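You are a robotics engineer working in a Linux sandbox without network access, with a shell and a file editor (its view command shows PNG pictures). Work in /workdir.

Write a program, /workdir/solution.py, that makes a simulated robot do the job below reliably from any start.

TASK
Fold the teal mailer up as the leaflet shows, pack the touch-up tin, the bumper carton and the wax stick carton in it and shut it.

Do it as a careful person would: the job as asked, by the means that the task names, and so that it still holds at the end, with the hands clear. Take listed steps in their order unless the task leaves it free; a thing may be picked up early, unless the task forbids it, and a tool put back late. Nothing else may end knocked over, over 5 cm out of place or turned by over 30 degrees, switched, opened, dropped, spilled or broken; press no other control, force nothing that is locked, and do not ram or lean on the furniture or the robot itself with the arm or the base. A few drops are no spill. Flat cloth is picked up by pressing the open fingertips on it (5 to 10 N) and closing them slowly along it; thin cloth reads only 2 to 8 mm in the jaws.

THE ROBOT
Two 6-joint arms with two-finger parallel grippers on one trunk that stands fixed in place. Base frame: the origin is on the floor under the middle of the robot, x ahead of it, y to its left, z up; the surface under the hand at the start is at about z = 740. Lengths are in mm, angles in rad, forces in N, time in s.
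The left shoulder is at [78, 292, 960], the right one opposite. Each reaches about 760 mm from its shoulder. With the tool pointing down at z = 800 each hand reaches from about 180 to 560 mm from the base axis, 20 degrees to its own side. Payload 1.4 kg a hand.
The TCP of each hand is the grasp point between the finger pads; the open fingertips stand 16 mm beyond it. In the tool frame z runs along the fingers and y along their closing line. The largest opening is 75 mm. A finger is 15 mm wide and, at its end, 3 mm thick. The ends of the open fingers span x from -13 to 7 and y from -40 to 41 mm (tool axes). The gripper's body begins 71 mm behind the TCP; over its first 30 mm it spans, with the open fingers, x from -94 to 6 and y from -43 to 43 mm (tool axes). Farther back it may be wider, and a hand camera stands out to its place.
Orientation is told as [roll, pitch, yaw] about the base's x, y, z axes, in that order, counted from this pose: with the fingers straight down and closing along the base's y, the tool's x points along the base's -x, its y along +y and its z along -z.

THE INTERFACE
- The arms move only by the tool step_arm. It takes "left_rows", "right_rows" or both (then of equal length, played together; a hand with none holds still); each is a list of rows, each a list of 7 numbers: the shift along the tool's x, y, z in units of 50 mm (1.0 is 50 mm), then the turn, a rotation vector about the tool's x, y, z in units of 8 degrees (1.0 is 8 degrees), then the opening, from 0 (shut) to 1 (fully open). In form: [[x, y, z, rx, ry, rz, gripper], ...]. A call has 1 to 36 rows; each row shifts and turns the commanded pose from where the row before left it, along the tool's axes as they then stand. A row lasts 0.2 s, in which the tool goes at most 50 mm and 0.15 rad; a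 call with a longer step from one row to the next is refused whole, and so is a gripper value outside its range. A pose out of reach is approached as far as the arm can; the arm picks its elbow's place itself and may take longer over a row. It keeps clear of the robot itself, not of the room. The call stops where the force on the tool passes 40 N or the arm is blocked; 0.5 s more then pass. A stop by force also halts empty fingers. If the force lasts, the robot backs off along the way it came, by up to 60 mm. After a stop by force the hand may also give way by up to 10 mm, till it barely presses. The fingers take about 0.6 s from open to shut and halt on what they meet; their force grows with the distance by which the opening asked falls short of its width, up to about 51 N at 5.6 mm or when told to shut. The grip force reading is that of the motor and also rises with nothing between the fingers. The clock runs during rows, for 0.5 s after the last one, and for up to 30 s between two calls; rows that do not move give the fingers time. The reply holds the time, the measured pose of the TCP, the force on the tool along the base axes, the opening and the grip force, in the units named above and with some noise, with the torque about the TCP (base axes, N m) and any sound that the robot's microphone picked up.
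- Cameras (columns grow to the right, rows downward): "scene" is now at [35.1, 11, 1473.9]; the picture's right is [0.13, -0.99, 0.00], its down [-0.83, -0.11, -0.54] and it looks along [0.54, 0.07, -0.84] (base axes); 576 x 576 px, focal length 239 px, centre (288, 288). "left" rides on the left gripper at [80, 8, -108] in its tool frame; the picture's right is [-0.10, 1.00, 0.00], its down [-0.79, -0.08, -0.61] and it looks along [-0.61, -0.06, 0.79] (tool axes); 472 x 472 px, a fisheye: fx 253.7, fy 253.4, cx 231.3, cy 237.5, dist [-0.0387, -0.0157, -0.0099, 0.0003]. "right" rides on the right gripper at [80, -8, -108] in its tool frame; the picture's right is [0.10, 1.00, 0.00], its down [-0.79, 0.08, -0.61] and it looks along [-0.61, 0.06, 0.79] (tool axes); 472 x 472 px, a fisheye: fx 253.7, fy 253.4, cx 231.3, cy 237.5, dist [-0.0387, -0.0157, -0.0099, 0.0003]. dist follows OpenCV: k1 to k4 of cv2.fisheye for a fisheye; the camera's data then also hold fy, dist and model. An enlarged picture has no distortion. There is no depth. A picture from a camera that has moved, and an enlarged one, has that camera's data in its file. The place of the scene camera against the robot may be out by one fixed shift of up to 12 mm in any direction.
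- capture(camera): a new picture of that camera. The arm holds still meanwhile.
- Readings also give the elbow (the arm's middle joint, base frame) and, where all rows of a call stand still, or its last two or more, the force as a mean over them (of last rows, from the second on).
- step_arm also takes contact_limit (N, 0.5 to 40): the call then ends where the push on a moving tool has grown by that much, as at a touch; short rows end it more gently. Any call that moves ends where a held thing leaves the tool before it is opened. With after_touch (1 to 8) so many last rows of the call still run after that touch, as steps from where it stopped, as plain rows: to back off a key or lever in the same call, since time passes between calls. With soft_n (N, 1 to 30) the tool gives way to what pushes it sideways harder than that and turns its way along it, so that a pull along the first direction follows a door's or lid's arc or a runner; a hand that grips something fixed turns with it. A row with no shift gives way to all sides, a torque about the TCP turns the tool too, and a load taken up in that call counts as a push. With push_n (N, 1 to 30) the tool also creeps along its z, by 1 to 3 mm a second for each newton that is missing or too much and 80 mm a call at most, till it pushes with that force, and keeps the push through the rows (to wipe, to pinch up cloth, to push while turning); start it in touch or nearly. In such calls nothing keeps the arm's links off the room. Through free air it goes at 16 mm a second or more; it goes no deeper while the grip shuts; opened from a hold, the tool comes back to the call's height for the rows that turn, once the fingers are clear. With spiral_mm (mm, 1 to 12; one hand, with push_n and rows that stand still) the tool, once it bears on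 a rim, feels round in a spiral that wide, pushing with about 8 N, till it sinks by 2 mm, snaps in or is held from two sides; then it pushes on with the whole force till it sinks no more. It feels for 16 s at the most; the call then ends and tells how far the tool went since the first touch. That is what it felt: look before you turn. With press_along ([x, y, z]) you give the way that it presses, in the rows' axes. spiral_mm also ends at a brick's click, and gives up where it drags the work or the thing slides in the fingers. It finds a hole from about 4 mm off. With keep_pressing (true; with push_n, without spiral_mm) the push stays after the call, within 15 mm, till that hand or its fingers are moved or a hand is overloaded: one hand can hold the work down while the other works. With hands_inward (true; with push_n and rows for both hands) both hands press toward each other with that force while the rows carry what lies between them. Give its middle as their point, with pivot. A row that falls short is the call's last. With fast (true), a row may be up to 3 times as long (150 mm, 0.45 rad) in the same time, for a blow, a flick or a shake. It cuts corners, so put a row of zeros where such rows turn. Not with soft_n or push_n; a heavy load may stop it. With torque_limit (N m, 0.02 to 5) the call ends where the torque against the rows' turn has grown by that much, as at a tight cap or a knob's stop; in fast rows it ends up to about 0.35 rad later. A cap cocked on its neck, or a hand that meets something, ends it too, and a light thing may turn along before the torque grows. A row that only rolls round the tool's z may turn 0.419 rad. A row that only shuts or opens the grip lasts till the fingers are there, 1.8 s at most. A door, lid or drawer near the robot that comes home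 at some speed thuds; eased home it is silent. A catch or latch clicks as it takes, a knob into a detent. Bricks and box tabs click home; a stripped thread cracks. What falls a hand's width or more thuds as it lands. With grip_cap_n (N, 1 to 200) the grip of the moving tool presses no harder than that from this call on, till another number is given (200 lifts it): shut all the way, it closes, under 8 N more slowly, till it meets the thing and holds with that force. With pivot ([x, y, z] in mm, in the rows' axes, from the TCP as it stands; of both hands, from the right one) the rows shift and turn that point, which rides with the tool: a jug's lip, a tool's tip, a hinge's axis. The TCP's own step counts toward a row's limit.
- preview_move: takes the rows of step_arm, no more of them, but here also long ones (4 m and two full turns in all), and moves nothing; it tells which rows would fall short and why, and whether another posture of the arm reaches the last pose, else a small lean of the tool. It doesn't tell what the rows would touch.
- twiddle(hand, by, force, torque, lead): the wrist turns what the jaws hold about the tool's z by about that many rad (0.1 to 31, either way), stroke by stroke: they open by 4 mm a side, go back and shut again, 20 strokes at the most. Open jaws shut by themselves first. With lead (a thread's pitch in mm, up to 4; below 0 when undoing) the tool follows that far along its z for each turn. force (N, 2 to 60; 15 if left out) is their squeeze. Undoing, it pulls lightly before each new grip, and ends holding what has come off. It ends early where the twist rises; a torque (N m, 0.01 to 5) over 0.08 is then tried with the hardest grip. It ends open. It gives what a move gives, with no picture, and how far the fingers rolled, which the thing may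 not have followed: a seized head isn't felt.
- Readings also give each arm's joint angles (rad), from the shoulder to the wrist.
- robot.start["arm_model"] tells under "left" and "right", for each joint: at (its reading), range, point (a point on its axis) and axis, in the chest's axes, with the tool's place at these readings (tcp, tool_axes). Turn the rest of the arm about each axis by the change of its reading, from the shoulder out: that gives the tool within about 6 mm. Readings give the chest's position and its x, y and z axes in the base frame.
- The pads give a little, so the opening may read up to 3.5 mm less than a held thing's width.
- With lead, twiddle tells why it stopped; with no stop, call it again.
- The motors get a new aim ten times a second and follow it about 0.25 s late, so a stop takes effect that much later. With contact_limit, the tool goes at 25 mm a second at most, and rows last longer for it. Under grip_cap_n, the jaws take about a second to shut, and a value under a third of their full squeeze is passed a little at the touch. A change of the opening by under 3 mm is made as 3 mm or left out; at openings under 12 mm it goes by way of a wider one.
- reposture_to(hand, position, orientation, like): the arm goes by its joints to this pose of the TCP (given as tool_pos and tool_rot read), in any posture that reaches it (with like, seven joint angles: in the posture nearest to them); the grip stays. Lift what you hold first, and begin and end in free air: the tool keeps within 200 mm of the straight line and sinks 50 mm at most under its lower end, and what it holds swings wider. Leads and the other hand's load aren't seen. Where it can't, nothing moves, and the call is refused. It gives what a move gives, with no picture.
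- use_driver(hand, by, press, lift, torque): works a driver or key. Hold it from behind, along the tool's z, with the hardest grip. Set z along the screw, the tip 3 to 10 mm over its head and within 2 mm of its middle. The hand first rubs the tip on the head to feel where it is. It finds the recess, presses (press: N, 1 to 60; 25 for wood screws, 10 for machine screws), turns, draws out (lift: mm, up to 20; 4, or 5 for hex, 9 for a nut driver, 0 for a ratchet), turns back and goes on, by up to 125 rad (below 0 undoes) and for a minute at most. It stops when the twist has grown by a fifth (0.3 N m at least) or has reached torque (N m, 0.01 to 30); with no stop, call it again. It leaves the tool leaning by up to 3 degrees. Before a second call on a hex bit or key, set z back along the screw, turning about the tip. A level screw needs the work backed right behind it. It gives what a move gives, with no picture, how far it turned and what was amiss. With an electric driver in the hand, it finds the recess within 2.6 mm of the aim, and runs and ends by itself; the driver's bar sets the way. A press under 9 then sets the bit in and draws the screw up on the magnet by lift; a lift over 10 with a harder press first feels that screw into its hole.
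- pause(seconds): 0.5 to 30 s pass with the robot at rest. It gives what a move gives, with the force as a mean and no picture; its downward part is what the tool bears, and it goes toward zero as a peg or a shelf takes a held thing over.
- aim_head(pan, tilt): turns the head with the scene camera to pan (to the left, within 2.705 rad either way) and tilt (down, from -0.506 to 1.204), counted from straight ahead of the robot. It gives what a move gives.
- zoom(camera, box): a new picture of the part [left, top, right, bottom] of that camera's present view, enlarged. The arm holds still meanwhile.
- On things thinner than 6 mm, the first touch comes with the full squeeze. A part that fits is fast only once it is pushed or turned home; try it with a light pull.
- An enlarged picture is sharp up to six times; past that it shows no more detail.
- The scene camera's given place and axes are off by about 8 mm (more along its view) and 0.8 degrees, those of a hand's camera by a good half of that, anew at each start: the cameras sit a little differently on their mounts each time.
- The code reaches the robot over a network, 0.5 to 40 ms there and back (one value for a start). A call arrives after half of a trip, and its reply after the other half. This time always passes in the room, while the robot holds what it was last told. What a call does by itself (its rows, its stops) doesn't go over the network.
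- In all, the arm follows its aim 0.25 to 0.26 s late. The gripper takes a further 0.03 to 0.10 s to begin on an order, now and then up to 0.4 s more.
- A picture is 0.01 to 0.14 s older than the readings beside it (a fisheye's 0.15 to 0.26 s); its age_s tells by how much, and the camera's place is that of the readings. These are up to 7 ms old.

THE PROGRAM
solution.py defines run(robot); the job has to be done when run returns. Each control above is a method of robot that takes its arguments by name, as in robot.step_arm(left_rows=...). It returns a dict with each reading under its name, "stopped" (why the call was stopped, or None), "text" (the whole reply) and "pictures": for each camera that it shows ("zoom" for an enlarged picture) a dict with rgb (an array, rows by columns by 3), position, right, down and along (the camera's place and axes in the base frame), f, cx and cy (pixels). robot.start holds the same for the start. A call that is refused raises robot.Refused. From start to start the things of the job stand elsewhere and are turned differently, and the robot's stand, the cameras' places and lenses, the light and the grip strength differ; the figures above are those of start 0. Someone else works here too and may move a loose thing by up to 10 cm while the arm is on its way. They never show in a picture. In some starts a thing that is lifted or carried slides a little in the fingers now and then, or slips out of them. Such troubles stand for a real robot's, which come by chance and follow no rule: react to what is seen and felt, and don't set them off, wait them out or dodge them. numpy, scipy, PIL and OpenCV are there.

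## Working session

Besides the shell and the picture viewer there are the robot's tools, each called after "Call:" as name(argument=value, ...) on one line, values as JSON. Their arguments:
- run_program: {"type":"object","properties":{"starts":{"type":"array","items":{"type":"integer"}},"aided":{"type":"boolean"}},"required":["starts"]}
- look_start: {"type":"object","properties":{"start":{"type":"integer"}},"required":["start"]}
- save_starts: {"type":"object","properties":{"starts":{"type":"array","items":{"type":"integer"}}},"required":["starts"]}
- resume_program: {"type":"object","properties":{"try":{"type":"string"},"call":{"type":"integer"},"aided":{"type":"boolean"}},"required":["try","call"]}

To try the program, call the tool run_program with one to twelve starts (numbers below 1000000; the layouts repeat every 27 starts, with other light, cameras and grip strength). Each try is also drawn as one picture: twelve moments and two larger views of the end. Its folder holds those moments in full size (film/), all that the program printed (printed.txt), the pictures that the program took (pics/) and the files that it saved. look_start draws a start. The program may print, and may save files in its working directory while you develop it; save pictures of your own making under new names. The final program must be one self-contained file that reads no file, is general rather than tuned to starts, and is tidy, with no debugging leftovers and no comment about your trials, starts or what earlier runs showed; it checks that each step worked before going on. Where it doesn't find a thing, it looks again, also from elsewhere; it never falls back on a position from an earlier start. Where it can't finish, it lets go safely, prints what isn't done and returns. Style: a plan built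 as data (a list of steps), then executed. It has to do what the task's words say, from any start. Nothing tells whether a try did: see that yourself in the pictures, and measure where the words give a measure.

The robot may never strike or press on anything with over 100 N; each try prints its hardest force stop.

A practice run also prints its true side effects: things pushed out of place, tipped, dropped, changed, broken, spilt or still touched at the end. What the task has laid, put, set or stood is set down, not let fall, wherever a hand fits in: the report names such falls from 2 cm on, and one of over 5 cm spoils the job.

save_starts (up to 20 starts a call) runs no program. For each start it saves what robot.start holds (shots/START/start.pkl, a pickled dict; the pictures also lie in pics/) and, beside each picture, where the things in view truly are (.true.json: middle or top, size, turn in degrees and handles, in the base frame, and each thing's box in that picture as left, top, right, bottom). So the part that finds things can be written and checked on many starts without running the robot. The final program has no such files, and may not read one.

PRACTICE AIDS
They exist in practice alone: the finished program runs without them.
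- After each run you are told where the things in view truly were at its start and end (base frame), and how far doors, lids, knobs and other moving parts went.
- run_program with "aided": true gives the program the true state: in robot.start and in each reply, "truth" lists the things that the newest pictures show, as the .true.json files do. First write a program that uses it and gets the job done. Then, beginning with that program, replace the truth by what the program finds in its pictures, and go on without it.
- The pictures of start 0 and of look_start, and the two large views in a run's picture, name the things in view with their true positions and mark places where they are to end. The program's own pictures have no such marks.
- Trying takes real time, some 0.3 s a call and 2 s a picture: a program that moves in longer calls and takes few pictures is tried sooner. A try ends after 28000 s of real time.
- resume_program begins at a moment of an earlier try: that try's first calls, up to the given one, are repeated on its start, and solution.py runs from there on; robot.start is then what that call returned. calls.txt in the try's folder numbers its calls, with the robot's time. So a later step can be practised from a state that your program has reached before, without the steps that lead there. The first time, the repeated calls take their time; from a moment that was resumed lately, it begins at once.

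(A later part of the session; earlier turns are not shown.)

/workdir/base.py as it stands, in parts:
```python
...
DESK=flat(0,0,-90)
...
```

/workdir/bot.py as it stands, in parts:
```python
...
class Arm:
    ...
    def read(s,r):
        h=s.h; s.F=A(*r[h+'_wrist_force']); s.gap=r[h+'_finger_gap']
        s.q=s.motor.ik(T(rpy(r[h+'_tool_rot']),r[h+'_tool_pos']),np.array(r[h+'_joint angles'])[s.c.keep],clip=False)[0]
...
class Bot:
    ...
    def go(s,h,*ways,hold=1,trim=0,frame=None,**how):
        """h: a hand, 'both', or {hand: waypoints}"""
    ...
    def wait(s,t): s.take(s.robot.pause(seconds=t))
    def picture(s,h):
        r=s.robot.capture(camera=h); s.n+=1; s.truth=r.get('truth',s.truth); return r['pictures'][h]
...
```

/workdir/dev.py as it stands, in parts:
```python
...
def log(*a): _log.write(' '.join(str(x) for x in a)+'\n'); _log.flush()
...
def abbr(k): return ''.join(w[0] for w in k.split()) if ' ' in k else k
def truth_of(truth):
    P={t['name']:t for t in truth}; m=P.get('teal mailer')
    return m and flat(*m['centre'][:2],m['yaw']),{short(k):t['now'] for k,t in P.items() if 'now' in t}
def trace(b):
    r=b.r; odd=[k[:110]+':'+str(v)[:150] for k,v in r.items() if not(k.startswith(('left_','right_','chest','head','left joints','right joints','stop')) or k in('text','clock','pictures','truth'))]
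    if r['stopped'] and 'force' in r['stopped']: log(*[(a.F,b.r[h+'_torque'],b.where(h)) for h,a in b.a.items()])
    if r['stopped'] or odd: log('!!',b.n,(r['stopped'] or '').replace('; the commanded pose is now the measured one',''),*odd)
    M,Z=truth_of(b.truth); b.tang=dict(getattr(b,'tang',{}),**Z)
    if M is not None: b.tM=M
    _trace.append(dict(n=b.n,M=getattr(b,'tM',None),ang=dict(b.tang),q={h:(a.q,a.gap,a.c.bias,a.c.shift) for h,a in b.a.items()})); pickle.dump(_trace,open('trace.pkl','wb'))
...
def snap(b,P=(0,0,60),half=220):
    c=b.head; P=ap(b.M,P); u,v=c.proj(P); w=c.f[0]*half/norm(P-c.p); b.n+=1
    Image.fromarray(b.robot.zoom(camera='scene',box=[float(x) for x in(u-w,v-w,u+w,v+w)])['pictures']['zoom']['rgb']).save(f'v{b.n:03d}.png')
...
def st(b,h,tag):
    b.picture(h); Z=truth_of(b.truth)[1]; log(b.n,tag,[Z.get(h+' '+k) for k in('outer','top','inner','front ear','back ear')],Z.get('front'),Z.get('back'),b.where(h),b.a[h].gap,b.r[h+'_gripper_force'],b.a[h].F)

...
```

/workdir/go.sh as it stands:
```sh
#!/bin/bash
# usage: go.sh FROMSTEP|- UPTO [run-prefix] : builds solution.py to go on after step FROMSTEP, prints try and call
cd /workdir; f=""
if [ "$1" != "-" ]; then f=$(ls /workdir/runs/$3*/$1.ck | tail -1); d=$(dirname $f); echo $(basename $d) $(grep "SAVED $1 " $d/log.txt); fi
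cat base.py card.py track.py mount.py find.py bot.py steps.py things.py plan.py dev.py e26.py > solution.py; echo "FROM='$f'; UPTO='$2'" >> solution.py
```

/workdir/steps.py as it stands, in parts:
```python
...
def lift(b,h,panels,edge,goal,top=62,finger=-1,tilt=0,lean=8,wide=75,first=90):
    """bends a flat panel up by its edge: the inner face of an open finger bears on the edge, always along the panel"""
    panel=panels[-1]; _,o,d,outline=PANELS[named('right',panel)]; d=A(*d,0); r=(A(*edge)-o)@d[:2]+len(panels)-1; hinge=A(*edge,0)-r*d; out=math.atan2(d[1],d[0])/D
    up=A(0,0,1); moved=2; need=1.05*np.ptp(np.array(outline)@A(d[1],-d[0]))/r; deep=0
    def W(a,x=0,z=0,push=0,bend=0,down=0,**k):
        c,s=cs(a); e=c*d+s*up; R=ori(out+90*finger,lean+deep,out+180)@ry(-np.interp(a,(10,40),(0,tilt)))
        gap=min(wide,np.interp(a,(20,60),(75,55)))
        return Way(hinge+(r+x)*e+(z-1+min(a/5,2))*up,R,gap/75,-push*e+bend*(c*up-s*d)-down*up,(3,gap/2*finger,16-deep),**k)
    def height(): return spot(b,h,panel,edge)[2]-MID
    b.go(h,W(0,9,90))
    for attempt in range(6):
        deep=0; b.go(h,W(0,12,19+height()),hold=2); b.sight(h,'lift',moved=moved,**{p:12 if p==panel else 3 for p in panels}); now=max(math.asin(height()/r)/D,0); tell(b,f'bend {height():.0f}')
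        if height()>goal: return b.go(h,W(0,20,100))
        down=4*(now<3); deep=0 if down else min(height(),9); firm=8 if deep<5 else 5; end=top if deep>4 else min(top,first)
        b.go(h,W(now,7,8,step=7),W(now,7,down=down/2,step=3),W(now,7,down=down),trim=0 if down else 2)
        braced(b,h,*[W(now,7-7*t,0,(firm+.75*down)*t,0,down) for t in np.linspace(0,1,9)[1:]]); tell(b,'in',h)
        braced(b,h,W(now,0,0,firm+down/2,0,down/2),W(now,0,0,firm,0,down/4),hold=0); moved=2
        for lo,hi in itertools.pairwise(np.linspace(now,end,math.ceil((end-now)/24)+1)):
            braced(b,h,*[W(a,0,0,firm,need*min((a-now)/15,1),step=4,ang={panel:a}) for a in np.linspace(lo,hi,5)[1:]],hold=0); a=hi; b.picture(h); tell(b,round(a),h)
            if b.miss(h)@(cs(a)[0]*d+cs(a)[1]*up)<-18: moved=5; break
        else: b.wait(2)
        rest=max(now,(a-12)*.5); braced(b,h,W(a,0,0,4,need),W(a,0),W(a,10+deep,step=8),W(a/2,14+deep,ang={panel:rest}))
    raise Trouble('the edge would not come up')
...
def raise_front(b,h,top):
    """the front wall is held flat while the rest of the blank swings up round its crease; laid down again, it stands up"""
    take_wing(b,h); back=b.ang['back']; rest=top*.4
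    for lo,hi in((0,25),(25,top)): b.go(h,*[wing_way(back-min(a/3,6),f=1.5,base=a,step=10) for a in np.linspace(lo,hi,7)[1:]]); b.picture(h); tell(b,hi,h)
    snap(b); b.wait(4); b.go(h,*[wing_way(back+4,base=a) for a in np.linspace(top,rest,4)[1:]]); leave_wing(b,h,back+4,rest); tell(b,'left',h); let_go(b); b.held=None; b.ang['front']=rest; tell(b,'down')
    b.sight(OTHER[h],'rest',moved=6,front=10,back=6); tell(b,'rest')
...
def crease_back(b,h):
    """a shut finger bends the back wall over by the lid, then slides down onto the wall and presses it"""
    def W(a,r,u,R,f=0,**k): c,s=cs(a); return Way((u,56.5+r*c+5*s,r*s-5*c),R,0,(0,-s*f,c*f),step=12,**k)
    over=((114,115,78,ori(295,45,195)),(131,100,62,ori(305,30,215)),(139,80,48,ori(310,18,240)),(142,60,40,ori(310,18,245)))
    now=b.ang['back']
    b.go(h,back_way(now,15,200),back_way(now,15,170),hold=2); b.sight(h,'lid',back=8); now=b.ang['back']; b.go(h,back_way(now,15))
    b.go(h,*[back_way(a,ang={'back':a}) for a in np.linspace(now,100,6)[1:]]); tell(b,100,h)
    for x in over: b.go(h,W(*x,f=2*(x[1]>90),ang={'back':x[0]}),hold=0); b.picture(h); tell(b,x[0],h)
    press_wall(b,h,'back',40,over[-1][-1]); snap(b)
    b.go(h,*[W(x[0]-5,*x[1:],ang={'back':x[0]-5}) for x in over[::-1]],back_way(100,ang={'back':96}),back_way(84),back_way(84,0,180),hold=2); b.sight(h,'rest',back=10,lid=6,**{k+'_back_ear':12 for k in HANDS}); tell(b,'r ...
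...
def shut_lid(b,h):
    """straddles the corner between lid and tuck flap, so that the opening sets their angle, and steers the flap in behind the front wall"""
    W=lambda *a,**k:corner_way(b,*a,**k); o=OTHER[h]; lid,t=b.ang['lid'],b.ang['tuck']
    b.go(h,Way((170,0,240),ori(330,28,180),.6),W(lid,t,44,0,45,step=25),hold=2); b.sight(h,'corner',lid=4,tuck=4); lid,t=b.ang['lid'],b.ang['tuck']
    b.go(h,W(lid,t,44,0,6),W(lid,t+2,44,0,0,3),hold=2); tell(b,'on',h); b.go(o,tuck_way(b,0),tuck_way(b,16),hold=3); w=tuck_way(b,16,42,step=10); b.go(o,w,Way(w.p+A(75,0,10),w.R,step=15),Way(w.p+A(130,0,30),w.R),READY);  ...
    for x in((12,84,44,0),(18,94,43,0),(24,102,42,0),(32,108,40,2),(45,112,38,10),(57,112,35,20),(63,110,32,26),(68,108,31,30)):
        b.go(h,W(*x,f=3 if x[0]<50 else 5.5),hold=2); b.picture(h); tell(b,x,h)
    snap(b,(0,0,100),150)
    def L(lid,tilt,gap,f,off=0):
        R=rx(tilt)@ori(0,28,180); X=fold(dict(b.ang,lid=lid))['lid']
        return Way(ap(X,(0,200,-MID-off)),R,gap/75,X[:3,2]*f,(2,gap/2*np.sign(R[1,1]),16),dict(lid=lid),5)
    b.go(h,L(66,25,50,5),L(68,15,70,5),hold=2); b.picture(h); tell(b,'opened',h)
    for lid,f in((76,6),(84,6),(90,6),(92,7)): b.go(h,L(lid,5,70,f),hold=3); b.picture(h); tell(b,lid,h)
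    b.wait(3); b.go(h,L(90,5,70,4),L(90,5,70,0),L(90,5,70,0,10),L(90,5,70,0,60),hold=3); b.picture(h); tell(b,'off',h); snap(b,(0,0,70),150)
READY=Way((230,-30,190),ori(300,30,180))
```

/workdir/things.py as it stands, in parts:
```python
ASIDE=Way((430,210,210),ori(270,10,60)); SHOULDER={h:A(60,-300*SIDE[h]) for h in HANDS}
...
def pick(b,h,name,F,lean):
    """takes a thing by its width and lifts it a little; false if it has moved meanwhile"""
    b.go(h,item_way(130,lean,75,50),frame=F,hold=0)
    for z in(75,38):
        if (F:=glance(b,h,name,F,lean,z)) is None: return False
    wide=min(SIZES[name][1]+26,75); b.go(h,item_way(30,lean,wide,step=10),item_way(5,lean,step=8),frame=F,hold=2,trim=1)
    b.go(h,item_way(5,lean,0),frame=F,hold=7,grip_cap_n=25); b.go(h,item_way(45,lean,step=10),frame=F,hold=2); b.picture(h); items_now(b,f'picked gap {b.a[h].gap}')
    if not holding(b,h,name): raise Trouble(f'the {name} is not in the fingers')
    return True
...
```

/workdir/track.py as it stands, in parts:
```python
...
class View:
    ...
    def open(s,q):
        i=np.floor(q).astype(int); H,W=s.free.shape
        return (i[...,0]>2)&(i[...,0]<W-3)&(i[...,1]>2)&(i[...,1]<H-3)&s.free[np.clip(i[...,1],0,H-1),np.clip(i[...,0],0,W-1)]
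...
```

View /tmp/a.png

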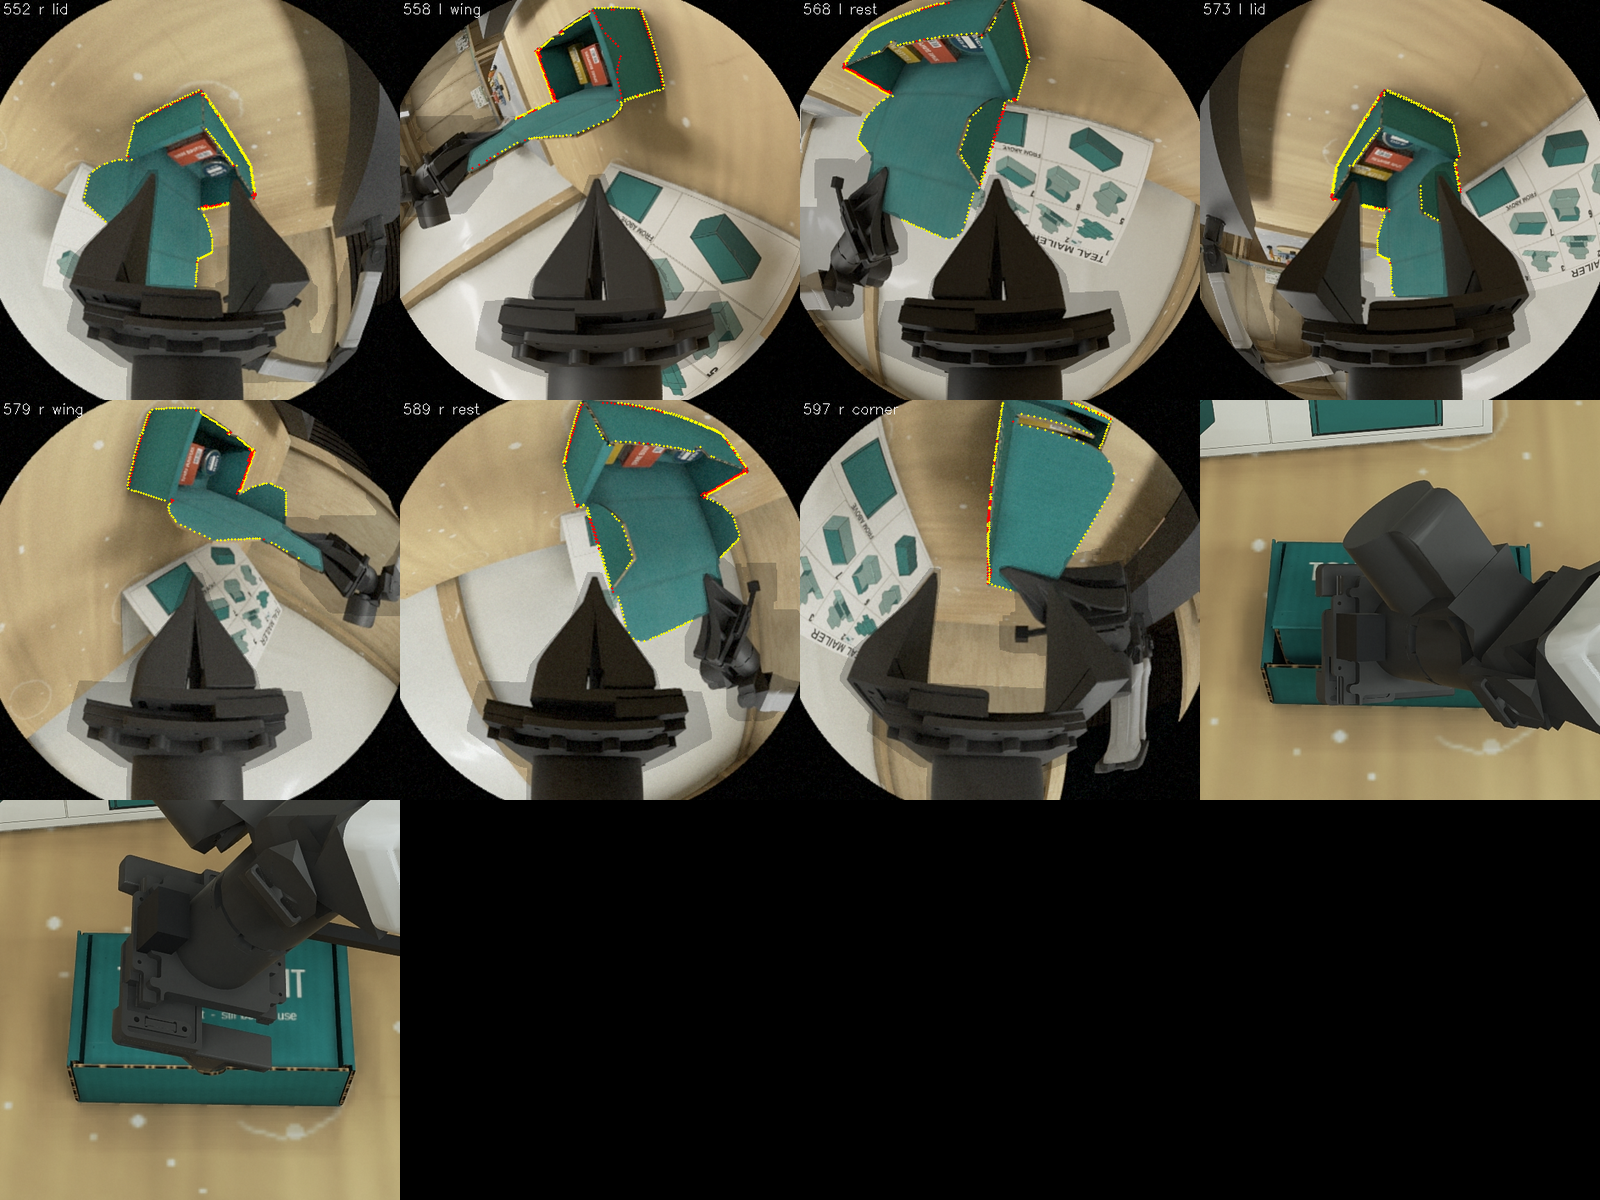

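```bash
cd /workdir
sed -i 's/b\.picture(h); tell(/tell(/g; s/b\.picture(h); items_now(/items_now(/g; s/; snap(b)//g; s/snap(b); //g' steps.py things.py
python3 - <<'E'
s=open('/workdir/steps.py').read()
s=s.replace("    snap(b,(0,0,100),150)\n","").replace("; snap(b,(0,0,70),150)","; b.go(h,READY); b.go('both',ASIDE,frame=DESK); b.wait(8); snap(b,(0,0,70),150); final(b)")
open('/workdir/steps.py','w').write(s)
s=open('/workdir/dev.py').read()
s=s.replace("    b.picture(h); Z=truth_of","    Z=truth_of")
s+='''def final(b):
    M,Z=truth_of(b.truth); log('FINAL',*[f'{abbr(k)}={x:.0f}' for k,x in sorted(Z.items()) if k.split()[-1] in('lid','tuck','wing','top','front','back')])
'''
open('/workdir/dev.py','w').write(s)
E
cat > sum.sh <<'E'
#!/bin/bash
# usage: sum.sh RUN [tail]
for d in /workdir/runs/$1*; do echo "### $(basename $d): $(grep -E '^(==|!!|TROU|FINAL|RETRY)' $d/log.txt | grep -v -e 'held thing left' -e 'heard:click' | awk '/^==/{last=$2;next}{printf "[%s] %s; ",last,substr($0,1,150)}END{print "last:",last}')"; [ "${2:-4}" != 0 ] && grep -v UNRE $d/log.txt | tail -${2:-4} | cut -c1-200; done
E
cat > stp.sh <<'E'
#!/bin/bash
# usage: stp.sh RUNPREFIX step [step...] : the log of these steps
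r=$1; shift
for d in /workdir/runs/$r*; do echo "### $(basename $d)"; for s in "$@"; do awk -v s=$s '/^==/{on=($2==s)} on' $d/log.txt | grep -v -e UNRE -e SAVED -e '^==' | cut -c1-190; done; done
E
chmod +x stp.sh; ./go.sh - end
```

```text
(no output)
```

Call:
run_program(starts=[0,1,2,3,4,5], aided=true)

```text
start 0: the program ran to its end; ended at 953 s after 496 calls; force stops 0; side effects: none; picture: runs/093_start0/film.png
truly, at the start (base frame, mm): teal mailer middle [440.0, 57.0, 741.0], turned -71.0 degrees; touch-up tin middle [645.0, 437.0, 751.0], turned 155.0 degrees; teal mailer inside top [444.0, 58.0, 743.0], turned -71.0 degrees; bumper carton middle [640.0, -152.0, 750.0], turned 142.0 degrees; wax stick carton middle [466.0, -243.0, 749.0], turned 179.0 degrees; teal mailer right front ear middle [397.0, -91.0, 741.0], turned to -0.0 degrees (shut 90.0, open 0.0); teal mailer front wall middle [355.0, 26.0, 741.0], turned to 0.0 degrees (shut 90.0, open 0.0); teal mailer left front ear middle [314.0, 145.0, 741.0], turned to -0.0 degrees (shut 90.0, open 0.0); teal mailer right outer wall middle [486.0, -74.0, 741.0], turned to -0.0 degrees (shut 90.0, open 0.0); teal mailer right wall top middle [498.0, -109.0, 741.0], turned to 0.0 degrees (shut 90.0, open 0.0); teal mailer left wall top middle [382.0, 222.0, 741.0], turned to 0.0 degrees (shut 90.0, open 0.0); teal mailer left outer wall middle [394.0, 187.0, 741.0], turned to -0.0 degrees (shut 90.0, open 0.0); teal mailer left inner wall middle [369.0, 258.0, 741.0], turned to 0.0 degrees (shut 90.0, open 0.0); teal mailer right inner wall middle [511.0, -144.0, 741.0], turned to 0.0 degrees (shut 90.0, open 0.0); teal mailer left back ear middle [483.0, 204.0,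 741.0], turned to 0.0 degrees (shut 90.0, open 0.0); teal mailer right back ear middle [566.0, -32.0, 741.0], turned to 0.0 degrees (shut 90.0, open 0.0)
truly, at the end (base frame, mm): teal mailer middle [402.0, -2.0, 741.0], turned -90.0 degrees; touch-up tin middle [401.0, 51.0, 754.0], turned 143.0 degrees; teal mailer inside top [406.0, -2.0, 743.0], turned -90.0 degrees; bumper carton middle [408.0, -15.0, 753.0], turned 180.0 degrees; wax stick carton middle [403.0, -68.0, 752.0], turned -180.0 degrees; teal mailer right wall top middle [402.0, -102.0, 811.0], turned to 80.4 degrees (shut 90.0, open 0.0); teal mailer right front ear middle [371.0, -102.0, 775.0], turned to 89.5 degrees (shut 90.0, open 0.0); teal mailer left wall top middle [402.0, 99.0, 811.0], turned to 81.3 degrees (shut 90.0, open 0.0); teal mailer left front ear middle [370.0, 98.0, 775.0], turned to 89.5 degrees (shut 90.0, open 0.0); teal mailer right outer wall middle [402.0, -105.0, 776.0], turned to 89.7 degrees (shut 90.0, open 0.0); teal mailer right inner wall middle [402.0, -98.0, 778.0], turned to 99.0 degrees (shut 90.0, open 0.0); teal mailer left outer wall middle [402.0, 102.0, 776.0], turned to 89.7 degrees (shut 90.0, open 0.0); teal mailer right lid wing middle [404.0, -91.0, 783.0], turned to 95.8 degrees (shut 90.0, open 0.0); teal mailer left inner wall middle [402.0, 95.0, 778.0], turned to 98.1 degrees (shut 90.0, open 0.0); teal mailer left lid wing middle [404.0, 89.0, 783.0], turned to 93.5 degrees (shut 90.0, open 0.0)
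truly, parts that move: teal mailer right front ear turns from 90 (shut) to 0 (open) degrees: -0 at the start, -77.9 to 161.3 on the way, 89.5 at the end; teal mailer front wall turns from 90 (shut) to 0 (open) degrees: 0 at the start, 0 to 162.6 on the way, 89.4 at the end; teal mailer left front ear turns from 90 (shut) to 0 (open) degrees: -0 at the start, -77.9 to 154.6 on the way, 89.5 at the end; teal mailer right outer wall turns from 90 (shut) to 0 (open) degrees: -0 at the start, -0.1 to 90.4 on the way, 89.7 at the end; teal mailer right wall top turns from 90 (shut) to 0 (open) degrees: 0 at the start, -0.2 to 99.1 on the way, 80.4 at the end; teal mailer left wall top turns from 90 (shut) to 0 (open) degrees: 0 at the start, -1.3 to 99 on the way, 81.3 at the end; teal mailer left outer wall turns from 90 (shut) to 0 (open) degrees: -0 at the start, -3.4 to 90.4 on the way, 89.7 at the end; teal mailer left inner wall turns from 90 (shut) to 0 (open) degrees: 0 at the start, 0 to 110.2 on the way, 98.1 at the end

start 1: the program ran to its end; ended at 790 s after 433 calls; force stops 0; side effects: kit wax is still touched; picture: runs/093_start1/film.png
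truly, at the start (base frame, mm): teal mailer middle [461.0, 11.0, 741.0], turned -57.0 degrees; touch-up tin middle [534.0, 298.0, 751.0], turned -71.0 degrees; teal mailer inside top [464.0, 14.0, 743.0], turned -57.0 degrees; bumper carton middle [467.0, -381.0, 750.0], turned 167.0 degrees; wax stick carton middle [714.0, -113.0, 749.0], turned 85.0 degrees; teal mailer left inner wall middle [345.0, 190.0, 741.0], turned to 0.0 degrees (shut 90.0, open 0.0); teal mailer left wall top middle [365.0, 159.0, 741.0], turned to 0.0 degrees (shut 90.0, open 0.0); teal mailer left front ear middle [318.0, 67.0, 741.0], turned to -0.0 degrees (shut 90.0, open 0.0); teal mailer left outer wall middle [386.0, 127.0, 741.0], turned to -0.0 degrees (shut 90.0, open 0.0); teal mailer left back ear middle [468.0, 165.0, 741.0], turned to 0.0 degrees (shut 90.0, open 0.0); teal mailer front wall middle [385.0, -38.0, 741.0], turned to 0.0 degrees (shut 90.0, open 0.0); teal mailer back wall middle [537.0, 61.0, 741.0], turned to -0.0 degrees (shut 90.0, open 0.0); teal mailer left lid wing middle [548.0, 208.0, 741.0], turned to 0.0 degrees (shut 90.0, open 0.0); teal mailer lid middle [612.0, 110.0, 741.0], turned to -0.0 degrees (shut 90.0, open 0.0); teal mailer right front ear middle [454.0, -142.0, 741.0], turned to -0.0 degrees (shut 90.0, open 0.0); teal mailer right outer wall middle [536.0, -104.0, 741.0], turned to -0.0 degrees (shut 90.0, open 0.0)
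truly, at the end (base frame, mm): teal mailer middle [412.0, 0.0, 741.0], turned -90.0 degrees; touch-up tin middle [414.0, 53.0, 754.0], turned -73.0 degrees; teal mailer inside top [416.0, 0.0, 743.0], turned -90.0 degrees; bumper carton middle [506.0, -394.0, 750.0], turned 169.0 degrees; wax stick carton middle [713.0, -112.0, 749.0], turned 85.0 degrees; teal mailer left lid wing middle [472.0, 117.0, 865.0], turned to 0.4 degrees (shut 90.0, open 0.0); teal mailer left wall top middle [413.0, 100.0, 811.0], turned to 80.6 degrees (shut 90.0, open 0.0); teal mailer left outer wall middle [413.0, 104.0, 776.0], turned to 89.7 degrees (shut 90.0, open 0.0); teal mailer left front ear middle [382.0, 100.0, 774.0], turned to 89.5 degrees (shut 90.0, open 0.0); teal mailer left inner wall middle [413.0, 96.0, 778.0], turned to 98.8 degrees (shut 90.0, open 0.0); leaflet middle [915.0, 31.0, 873.0], turned -89.0 degrees; teal mailer tuck flap middle [474.0, 0.0, 951.0], turned to -0.6 degrees (shut 90.0, open 0.0); teal mailer lid middle [471.0, 0.0, 865.0], turned to -1.1 degrees (shut 90.0, open 0.0); teal mailer right lid wing middle [472.0, -118.0, 865.0], turned to -3.4 degrees (shut 90.0, open 0.0); teal mailer back wall middle [469.0, 0.0, 776.0], turned to 89.3 degrees (shut 90.0, open 0.0); teal mailer front wall middle [356.0, 1.0, 776.0], turned to 90.7 degrees (shut 90.0, open 0.0)
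truly, parts that move: teal mailer left inner wall turns from 90 (shut) to 0 (open) degrees: 0 at the start, 0 to 109.9 on the way, 98.8 at the end; teal mailer left wall top turns from 90 (shut) to 0 (open) degrees: 0 at the start, -1 to 98.5 on the way, 80.6 at the end; teal mailer left front ear turns from 90 (shut) to 0 (open) degrees: -0 at the start, -78.2 to 158.3 on the way, 89.5 at the end; teal mailer left outer wall turns from 90 (shut) to 0 (open) degrees: -0 at the start, -3.7 to 90.4 on the way, 89.7 at the end; teal mailer left back ear turns from 90 (shut) to 0 (open) degrees: 0 at the start, -78.8 to 152.8 on the way, 89.5 at the end; teal mailer front wall turns from 90 (shut) to 0 (open) degrees: 0 at the start, 0 to 162.6 on the way, 90.7 at the end; teal mailer back wall turns from 90 (shut) to 0 (open) degrees: -0 at the start, -0 to 162.8 on the way, 89.3 at the end; teal mailer left lid wing turns from 90 (shut) to 0 (open) degrees: 0 at the start, -0.1 to 0.5 on the way, 0.4 at the end

start 2: the program ran to its end; ended at 621 s after 322 calls; force stops 0; side effects: kit box is still touched; kit box left side is still touched; kit box left inner is still touched; picture: runs/093_start2/film.png
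truly, at the start (base frame, mm): teal mailer middle [318.0, 161.0, 741.0], turned -90.0 degrees; touch-up tin middle [542.0, 418.0, 751.0], turned 157.0 degrees; teal mailer inside top [322.0, 161.0, 743.0], turned -90.0 degrees; bumper carton middle [520.0, -54.0, 750.0], turned -152.0 degrees; wax stick carton middle [496.0, -177.0, 749.0], turned 99.0 degrees; teal mailer left outer wall middle [317.0, 299.0, 741.0], turned to -0.0 degrees (shut 90.0, open 0.0); teal mailer left wall top middle [317.0, 337.0, 741.0], turned to 0.0 degrees (shut 90.0, open 0.0); teal mailer left back ear middle [407.0, 287.0, 741.0], turned to 0.0 degrees (shut 90.0, open 0.0); teal mailer left front ear middle [228.0, 286.0, 741.0], turned to -0.0 degrees (shut 90.0, open 0.0); teal mailer left inner wall middle [317.0, 374.0, 741.0], turned to 0.0 degrees (shut 90.0, open 0.0); teal mailer back wall middle [409.0, 162.0, 741.0], turned to -0.0 degrees (shut 90.0, open 0.0); teal mailer front wall middle [227.0, 160.0, 741.0], turned to 0.0 degrees (shut 90.0, open 0.0); teal mailer left lid wing middle [498.0, 280.0, 741.0], turned to 0.0 degrees (shut 90.0, open 0.0); teal mailer lid middle [498.0, 162.0, 741.0], turned to -0.0 degrees (shut 90.0, open 0.0); teal mailer right back ear middle [408.0, 36.0, 741.0], turned to 0.0 degrees (shut 90.0, open 0.0); teal mailer right outer wall middle [319.0, 23.0, 741.0], turned to -0.0 degrees (shut 90.0, open 0.0)
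truly, at the end (base frame, mm): teal mailer middle [410.0, -1.0, 742.0], turned -91.0 degrees; touch-up tin middle [542.0, 418.0, 751.0], turned 157.0 degrees; teal mailer inside top [414.0, -1.0, 743.0], turned -91.0 degrees; bumper carton middle [572.0, -312.0, 750.0], turned 180.0 degrees; wax stick carton middle [502.0, -411.0, 749.0], turned -14.0 degrees; teal mailer left inner wall middle [412.0, 81.0, 787.0], turned to 116.0 degrees (shut 90.0, open 0.0); teal mailer left outer wall middle [413.0, 102.0, 777.0], turned to 89.8 degrees (shut 90.0, open 0.0); teal mailer left front ear middle [382.0, 99.0, 775.0], turned to 89.5 degrees (shut 90.0, open 0.0); teal mailer left wall top middle [413.0, 100.0, 814.0], turned to 34.4 degrees (shut 90.0, open 0.0); teal mailer right front ear middle [377.0, -99.0, 774.0], turned to 92.9 degrees (shut 90.0, open 0.0); teal mailer left back ear middle [458.0, 98.0, 782.0], turned to 89.4 degrees (shut 90.0, open 0.0); teal mailer front wall middle [355.0, 0.0, 776.0], turned to 91.2 degrees (shut 90.0, open 0.0); teal mailer right back ear middle [453.0, -101.0, 782.0], turned to 92.2 degrees (shut 90.0, open 0.0); teal mailer right outer wall middle [407.0, -139.0, 742.0], turned to 0.6 degrees (shut 90.0, open 0.0); teal mailer back wall middle [480.0, -3.0, 774.0], turned to 68.4 degrees (shut 90.0, open 0.0); teal mailer right wall top middle [406.0, -177.0, 742.0], turned to 0.2 degrees (shut 90.0, open 0.0)
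truly, parts that move: teal mailer left outer wall turns from 90 (shut) to 0 (open) degrees: -0 at the start, -1.1 to 90.4 on the way, 89.8 at the end; teal mailer left wall top turns from 90 (shut) to 0 (open) degrees: 0 at the start, -0.8 to 58.4 on the way, 34.4 at the end; teal mailer left back ear turns from 90 (shut) to 0 (open) degrees: 0 at the start, -55.7 to 154.9 on the way, 89.4 at the end; teal mailer left front ear turns from 90 (shut) to 0 (open) degrees: -0 at the start, -75.4 to 155 on the way, 89.5 at the end; teal mailer left inner wall turns from 90 (shut) to 0 (open) degrees: 0 at the start, 0 to 116.4 on the way, 116 at the end; teal mailer back wall turns from 90 (shut) to 0 (open) degrees: -0 at the start, -0 to 156.1 on the way, 68.4 at the end; teal mailer front wall turns from 90 (shut) to 0 (open) degrees: 0 at the start, 0 to 161.9 on the way, 91.2 at the end; teal mailer left lid wing turns from 90 (shut) to 0 (open) degrees: 0 at the start, -1.6 to 0.2 on the way, -1.5 at the end

start 3: the program ran to its end; ended at 506 s after 246 calls; force stops 0; side effects: kit box is still touched; picture: runs/093_start3/film.png
truly, at the start (base frame, mm): teal mailer middle [355.0, 83.0, 741.0], turned -73.0 degrees; touch-up tin middle [559.0, 389.0, 751.0], turned 30.0 degrees; teal mailer inside top [359.0, 84.0, 743.0], turned -73.0 degrees; bumper carton middle [418.0, -270.0, 750.0], turned -79.0 degrees; wax stick carton middle [569.0, -295.0, 749.0], turned -69.0 degrees; teal mailer right front ear middle [307.0, -63.0, 741.0], turned to -0.0 degrees (shut 90.0, open 0.0); teal mailer left outer wall middle [314.0, 215.0, 741.0], turned to -0.0 degrees (shut 90.0, open 0.0); teal mailer left front ear middle [232.0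, 175.0, 741.0], turned to -0.0 degrees (shut 90.0, open 0.0); teal mailer front wall middle [269.0, 56.0, 741.0], turned to 0.0 degrees (shut 90.0, open 0.0); teal mailer left wall top middle [302.0, 251.0, 741.0], turned to 0.0 degrees (shut 90.0, open 0.0); teal mailer right outer wall middle [397.0, -49.0, 741.0], turned to -0.0 degrees (shut 90.0, open 0.0); teal mailer right wall top middle [408.0, -85.0, 741.0], turned to 0.0 degrees (shut 90.0, open 0.0); teal mailer left back ear middle [403.0, 229.0, 741.0], turned to 0.0 degrees (shut 90.0, open 0.0); teal mailer right inner wall middle [419.0, -120.0, 741.0], turned to 0.0 degrees (shut 90.0, open 0.0); teal mailer left inner wall middle [291.0, 286.0, 741.0], turned to 0.0 degrees (shut 90.0, open 0.0); teal mailer back wall middle [442.0, 110.0, 741.0], turned to -0.0 degrees (shut 90.0, open 0.0)
truly, at the end (base frame, mm): teal mailer middle [414.0, -8.0, 741.0], turned -98.0 degrees; touch-up tin middle [559.0, 389.0, 751.0], turned 30.0 degrees; teal mailer inside top [418.0, -9.0, 743.0], turned -98.0 degrees; bumper carton middle [520.0, -394.0, 750.0], turned -11.0 degrees; wax stick carton middle [569.0, -295.0, 749.0], turned -69.0 degrees; teal mailer right front ear middle [367.0, -102.0, 777.0], turned to 92.3 degrees (shut 90.0, open 0.0); teal mailer front wall middle [355.0, 0.0, 776.0], turned to 84.7 degrees (shut 90.0, open 0.0); teal mailer right back ear middle [447.0, -112.0, 782.0], turned to 92.7 degrees (shut 90.0, open 0.0); teal mailer right outer wall middle [396.0, -145.0, 742.0], turned to 0.2 degrees (shut 90.0, open 0.0); teal mailer back wall middle [484.0, -18.0, 773.0], turned to 67.0 degrees (shut 90.0, open 0.0); teal mailer left lid wing middle [543.0, 92.0, 851.0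], turned to -19.1 degrees (shut 90.0, open 0.0); teal mailer right wall top middle [391.0, -182.0, 742.0], turned to 0.0 degrees (shut 90.0, open 0.0); teal mailer right inner wall middle [386.0, -219.0, 742.0], turned to -0.1 degrees (shut 90.0, open 0.0); teal mailer right lid wing middle [496.0, -136.0, 859.0], turned to 20.7 degrees (shut 90.0, open 0.0); teal mailer left front ear middle [394.0, 96.0, 777.0], turned to 89.2 degrees (shut 90.0, open 0.0); teal mailer left back ear middle [474.0, 87.0, 782.0], turned to 85.2 degrees (shut 90.0, open 0.0)
truly, parts that move: teal mailer right front ear turns from 90 (shut) to 0 (open) degrees: -0 at the start, -77.1 to 161.3 on the way, 92.3 at the end; teal mailer left outer wall turns from 90 (shut) to 0 (open) degrees: -0 at the start, -1 to 4.3 on the way, 0.2 at the end; teal mailer left front ear turns from 90 (shut) to 0 (open) degrees: -0 at the start, -77.1 to 156.1 on the way, 89.2 at the end; teal mailer front wall turns from 90 (shut) to 0 (open) degrees: 0 at the start, 0 to 162.3 on the way, 84.7 at the end; teal mailer left wall top turns from 90 (shut) to 0 (open) degrees: 0 at the start, -0.7 to 15 on the way, 1.6 at the end; teal mailer right outer wall turns from 90 (shut) to 0 (open) degrees: -0 at the start, -0 to 2.6 on the way, 0.2 at the end; teal mailer right wall top turns from 90 (shut) to 0 (open) degrees: 0 at the start, -0.2 to 0.2 on the way, 0 at the end; teal mailer left back ear turns from 90 (shut) to 0 (open) degrees: 0 at the start, -51.9 to 149.5 on the way, 85.2 at the end

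start 4: the program ran to its end; ended at 286 s after 160 calls; force stops 0; side effects: none; picture: runs/093_start4/film.png
truly, at the start (base frame, mm): teal mailer middle [356.0, 84.0, 741.0], turned -74.0 degrees; touch-up tin middle [608.0, 343.0, 751.0], turned 3.0 degrees; teal mailer inside top [360.0, 85.0, 743.0], turned -74.0 degrees; bumper carton middle [431.0, -290.0, 750.0], turned -28.0 degrees; wax stick carton middle [545.0, -87.0, 749.0], turned -155.0 degrees; teal mailer left front ear middle [236.0, 181.0, 741.0], turned to -0.0 degrees (shut 90.0, open 0.0); teal mailer left outer wall middle [319.0, 217.0, 741.0], turned to -0.0 degrees (shut 90.0, open 0.0); teal mailer left wall top middle [309.0, 254.0, 741.0], turned to 0.0 degrees (shut 90.0, open 0.0); teal mailer front wall middle [269.0, 60.0, 741.0], turned to 0.0 degrees (shut 90.0, open 0.0); teal mailer right front ear middle [304.0, -60.0, 741.0], turned to -0.0 degrees (shut 90.0, open 0.0); teal mailer left inner wall middle [299.0, 290.0, 741.0], turned to 0.0 degrees (shut 90.0, open 0.0); teal mailer left back ear middle [409.0, 229.0, 741.0], turned to 0.0 degrees (shut 90.0, open 0.0); teal mailer back wall middle [444.0, 109.0, 741.0], turned to -0.0 degrees (shut 90.0, open 0.0); teal mailer right outer wall middle [394.0, -48.0, 741.0], turned to -0.0 degrees (shut 90.0, open 0.0); teal mailer right wall top middle [404.0, -85.0, 741.0], turned to 0.0 degrees (shut 90.0, open 0.0); teal mailer right inner wall middle [414.0, -121.0, 741.0], turned to 0.0 degrees (shut 90.0, open 0.0)
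truly, at the end (base frame, mm): teal mailer middle [402.0, 1.0, 741.0], turned -91.0 degrees; touch-up tin middle [608.0, 343.0, 751.0], turned 3.0 degrees; teal mailer inside top [406.0, 1.0, 743.0], turned -91.0 degrees; bumper carton middle [431.0, -290.0, 750.0], turned -28.0 degrees; wax stick carton middle [543.0, -337.0, 749.0], turned 176.0 degrees; teal mailer front wall middle [313.0, 2.0, 754.0], turned to 20.6 degrees (shut 90.0, open 0.0); teal mailer left front ear middle [316.0, 127.0, 753.0], turned to 0.1 degrees (shut 90.0, open 0.0); teal mailer right lid wing middle [541.0, -114.0, 834.0], turned to 29.9 degrees (shut 90.0, open 0.0); teal mailer left outer wall middle [403.0, 139.0, 742.0], turned to 0.2 degrees (shut 90.0, open 0.0); teal mailer right back ear middle [482.0, -125.0, 764.0], turned to 0.0 degrees (shut 90.0, open 0.0); teal mailer left wall top middle [404.0, 177.0, 742.0], turned to -0.1 degrees (shut 90.0, open 0.0); teal mailer right wall top middle [400.0, -175.0, 742.0], turned to -0.2 degrees (shut 90.0, open 0.0); teal mailer right inner wall middle [400.0, -212.0, 742.0], turned to 0.2 degrees (shut 90.0, open 0.0); teal mailer right front ear middle [313.0, -123.0, 753.0], turned to 0.1 degrees (shut 90.0, open 0.0); teal mailer right outer wall middle [401.0, -137.0, 742.0], turned to 0.2 degrees (shut 90.0, open 0.0); teal mailer back wall middle [484.0, 0.0, 765.0], turned to 41.8 degrees (shut 90.0, open 0.0)
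truly, parts that move: teal mailer left front ear turns from 90 (shut) to 0 (open) degrees: -0 at the start, -0 to 0.3 on the way, 0.1 at the end; teal mailer left outer wall turns from 90 (shut) to 0 (open) degrees: -0 at the start, -0 to 2.6 on the way, 0.2 at the end; teal mailer left wall top turns from 90 (shut) to 0 (open) degrees: 0 at the start, -0.2 to 0.1 on the way, -0.1 at the end; teal mailer front wall turns from 90 (shut) to 0 (open) degrees: 0 at the start, 0 to 51.8 on the way, 20.6 at the end; teal mailer right front ear turns from 90 (shut) to 0 (open) degrees: -0 at the start, -0.1 to 0.1 on the way, 0.1 at the end; teal mailer left inner wall turns from 90 (shut) to 0 (open) degrees: 0 at the start, 0 to 0.2 on the way, 0.1 at the end; teal mailer left back ear turns from 90 (shut) to 0 (open) degrees: 0 at the start, 0 to 0.5 on the way, 0.5 at the end; teal mailer back wall turns from 90 (shut) to 0 (open) degrees: -0 at the start, -0.1 to 93.7 on the way, 41.8 at the end

start 5: the program ran to its end; ended at 86 s after 46 calls; force stops 1, the hardest at 40 N; side effects: kit box back is still touched; picture: runs/093_start5/film.png
truly, at the start (base frame, mm): teal mailer middle [317.0, 143.0, 741.0], turned -59.0 degrees; touch-up tin middle [342.0, 491.0, 751.0], turned 169.0 degrees; teal mailer inside top [320.0, 145.0, 743.0], turned -59.0 degrees; bumper carton middle [548.0, 14.0, 750.0], turned 15.0 degrees; wax stick carton middle [410.0, -204.0, 749.0], turned -118.0 degrees; teal mailer right front ear middle [304.0, -11.0, 741.0], turned to -0.0 degrees (shut 90.0, open 0.0); teal mailer front wall middle [239.0, 96.0, 741.0], turned to 0.0 degrees (shut 90.0, open 0.0); teal mailer left back ear middle [330.0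, 296.0, 741.0], turned to 0.0 degrees (shut 90.0, open 0.0); teal mailer left outer wall middle [246.0, 261.0, 741.0], turned to -0.0 degrees (shut 90.0, open 0.0); teal mailer right outer wall middle [387.0, 24.0, 741.0], turned to -0.0 degrees (shut 90.0, open 0.0); teal mailer left wall top middle [227.0, 294.0, 741.0], turned to 0.0 degrees (shut 90.0, open 0.0); teal mailer right wall top middle [406.0, -8.0, 741.0], turned to 0.0 degrees (shut 90.0, open 0.0); teal mailer left inner wall middle [208.0, 326.0, 741.0], turned to 0.0 degrees (shut 90.0, open 0.0); teal mailer right inner wall middle [426.0, -40.0, 741.0], turned to 0.0 degrees (shut 90.0, open 0.0); teal mailer back wall middle [395.0, 189.0, 741.0], turned to -0.0 degrees (shut 90.0, open 0.0); teal mailer left front ear middle [176.0, 204.0, 741.0], turned to -0.0 degrees (shut 90.0, open 0.0)
truly, at the end (base frame, mm): teal mailer middle [315.0, 15.0, 741.0], turned -83.0 degrees; touch-up tin middle [342.0, 491.0, 751.0], turned 169.0 degrees; teal mailer inside top [319.0, 15.0, 743.0], turned -83.0 degrees; bumper carton middle [532.0, -338.0, 750.0], turned -5.0 degrees; wax stick carton middle [460.0, -437.0, 749.0], turned 162.0 degrees; teal mailer back wall middle [405.0, 26.0, 741.0], turned to -0.0 degrees (shut 90.0, open 0.0); teal mailer right inner wall middle [342.0, -197.0, 742.0], turned to 0.2 degrees (shut 90.0, open 0.0); teal mailer left back ear middle [387.0, 150.0, 742.0], turned to 0.1 degrees (shut 90.0, open 0.0); teal mailer right wall top middle [337.0, -160.0, 742.0], turned to -0.2 degrees (shut 90.0, open 0.0); teal mailer right front ear middle [242.0, -121.0, 742.0], turned to 0.2 degrees (shut 90.0, open 0.0); teal mailer right outer wall middle [332.0,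 -122.0, 742.0], turned to 0.0 degrees (shut 90.0, open 0.0); teal mailer lid middle [494.0, 38.0, 742.0], turned to 0.0 degrees (shut 90.0, open 0.0); teal mailer left lid wing middle [478.0, 154.0, 742.0], turned to 0.2 degrees (shut 90.0, open 0.0); teal mailer left outer wall middle [297.0, 151.0, 742.0], turned to 0.1 degrees (shut 90.0, open 0.0); teal mailer left wall top middle [292.0, 189.0, 742.0], turned to 0.0 degrees (shut 90.0, open 0.0); teal mailer right back ear middle [420.0, -98.0, 742.0], turned to 0.1 degrees (shut 90.0, open 0.0)
truly, parts that move: teal mailer right front ear turns from 90 (shut) to 0 (open) degrees: -0 at the start, -0 to 0.2 on the way, 0.2 at the end; teal mailer front wall turns from 90 (shut) to 0 (open) degrees: 0 at the start, 0 to 0 on the way, 0 at the end; teal mailer left back ear turns from 90 (shut) to 0 (open) degrees: 0 at the start, 0 to 0.1 on the way, 0.1 at the end; teal mailer left outer wall turns from 90 (shut) to 0 (open) degrees: -0 at the start, -0 to 0.1 on the way, 0.1 at the end; teal mailer right outer wall turns from 90 (shut) to 0 (open) degrees: -0 at the start, -0 to -0 on the way, 0 at the end; teal mailer left wall top turns from 90 (shut) to 0 (open) degrees: 0 at the start, 0 to 0 on the way, 0 at the end; teal mailer right wall top turns from 90 (shut) to 0 (open) degrees: 0 at the start, -0.2 to 0 on the way, -0.2 at the end; teal mailer left inner wall turns from 90 (shut) to 0 (open) degrees: 0 at the start, 0 to 0 on the way, 0 at the end
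```

```bash
cd /workdir; ./sum.sh 093 5
```

```text
### 093_start0: [shut] FINAL lt=81 lw=94 rt=80 rw=96; last: shut
[489] 90 m[402, -2, 741]-90 | r [  3.8 -30.1  69.6] e[  3.8 -13.2  -3.2] g70
[490] 92 m[402, -2, 741]-90 | r [  4.1 -30.1  69.3] e[  4.1 -13.1  -1. ] g69
[492] off m[402, -2, 741]-90 | r [ -1.2 -18.2 132.2] e[-1.2 -2.2 -0.7] g70
FINAL lt=81 lw=94 rt=80 rw=96
SAVED shut 496
### 093_start1: [wax] !! 433 stopped in row 1 (right hand): the arm was blocked (hand on something outside); [wax] TROUBLE a hand was held up; last: wax
[429] glance tou[414, 53, 754]-73 bum[506, -394, 750]169 wax[714, -113, 749]85
find wax stick carton 2.6 (array([ 735.1, -110.2]), 84)
[431] glance tou[414, 53, 754]-73 bum[506, -394, 750]169 wax[714, -113, 749]85
!! 433 stopped in row 1 (right hand): the arm was blocked (hand on something outside)
TROUBLE a hand was held up
### 093_start2: [leftroll] TROUBLE the tabs did not click; last: leftroll
318 19 [89.3, 34.6, 110.6, 89.5, 89.2] 91.2 68.5 [88.3 -4.4 27.9] 37.0 13.6 [-4.7  2.  26.3]
319 18 [89.3, 34.3, 111.0, 89.5, 89.2] 91.2 68.5 [89.5 -7.4 22.2] 38.0 18.8 [-4.   0.6 26.4]
320 eased [89.3, 33.6, 111.3, 89.5, 89.2] 91.2 68.4 [86.5 -0.9 30.2] 38.5 15.8 [-3.5 -0.2 -1.1]
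321 open [89.3, 33.1, 111.6, 89.5, 89.2] 91.2 68.4 [86.7 -0.9 30.8] 38.2 14.0 [-2.6 -1.2  0.6]
TROUBLE the tabs did not click
### 093_start3: [sback] TROUBLE lost sight of the mailer; last: sback
== sback
[238] see l wall 220 0.86 [ 0.7 -1.5 -1.2] rfe:90/92 lbe:83/85 lfe:87/89
[244] pushed m[414, -8, 741]-98 back=67 lw=-19 lid=-2 | l [ 78.3  62.5 120.2] e[ 0.3 -1.1  0.3] g0
[246] see l rest 60 0.19 [0. 0. 0.] rfe:90/92 back:89/67 lw:0/-19 lfe:87/89
TROUBLE lost sight of the mailer
### 093_start4: [frontup] TROUBLE not done: frontup; last: frontup
[158] left m[399, 2, 759]-91 tilt18 back=48 front=18 rw=30 | r [185.8  62.9 181.2] e[1.2 1.  0.7] g39
[159] down m[402, 1, 741]-91 back=42 front=21 lo=0 ro=0
[160] see l rest 233 1.0 [-1.6 -1.   0.5]
[160] rest m[402, 1, 741]-91
TROUBLE not done: frontup
### 093_start5: [drag1] !! 46 stopped in row 32 (right hand): the force on the tool passed its limit at 40 N (the readings are from after the stop); [drag1] TROUBLE a hand was held up; last: drag1
[43] see l drag 257 0.95 [-0.2 -0.3  0.7]
[44] see r drag 195 0.93 [-1.2  0.4 -4.6]
(array([ 5.2, -3.6,  2.2]), [0.07, 0.0, 0.05], array([-90.5,  28.9,   6.4])) (array([ 0.1, -1. , -0.6]), [-0.02, -0.01, -0.01], array([ 275.2, -216.4,    0.1]))
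!! 46 stopped in row 32 (right hand): the force on the tool passed its limit at 40 N (the readings are from after the stop)
TROUBLE a hand was held up
```

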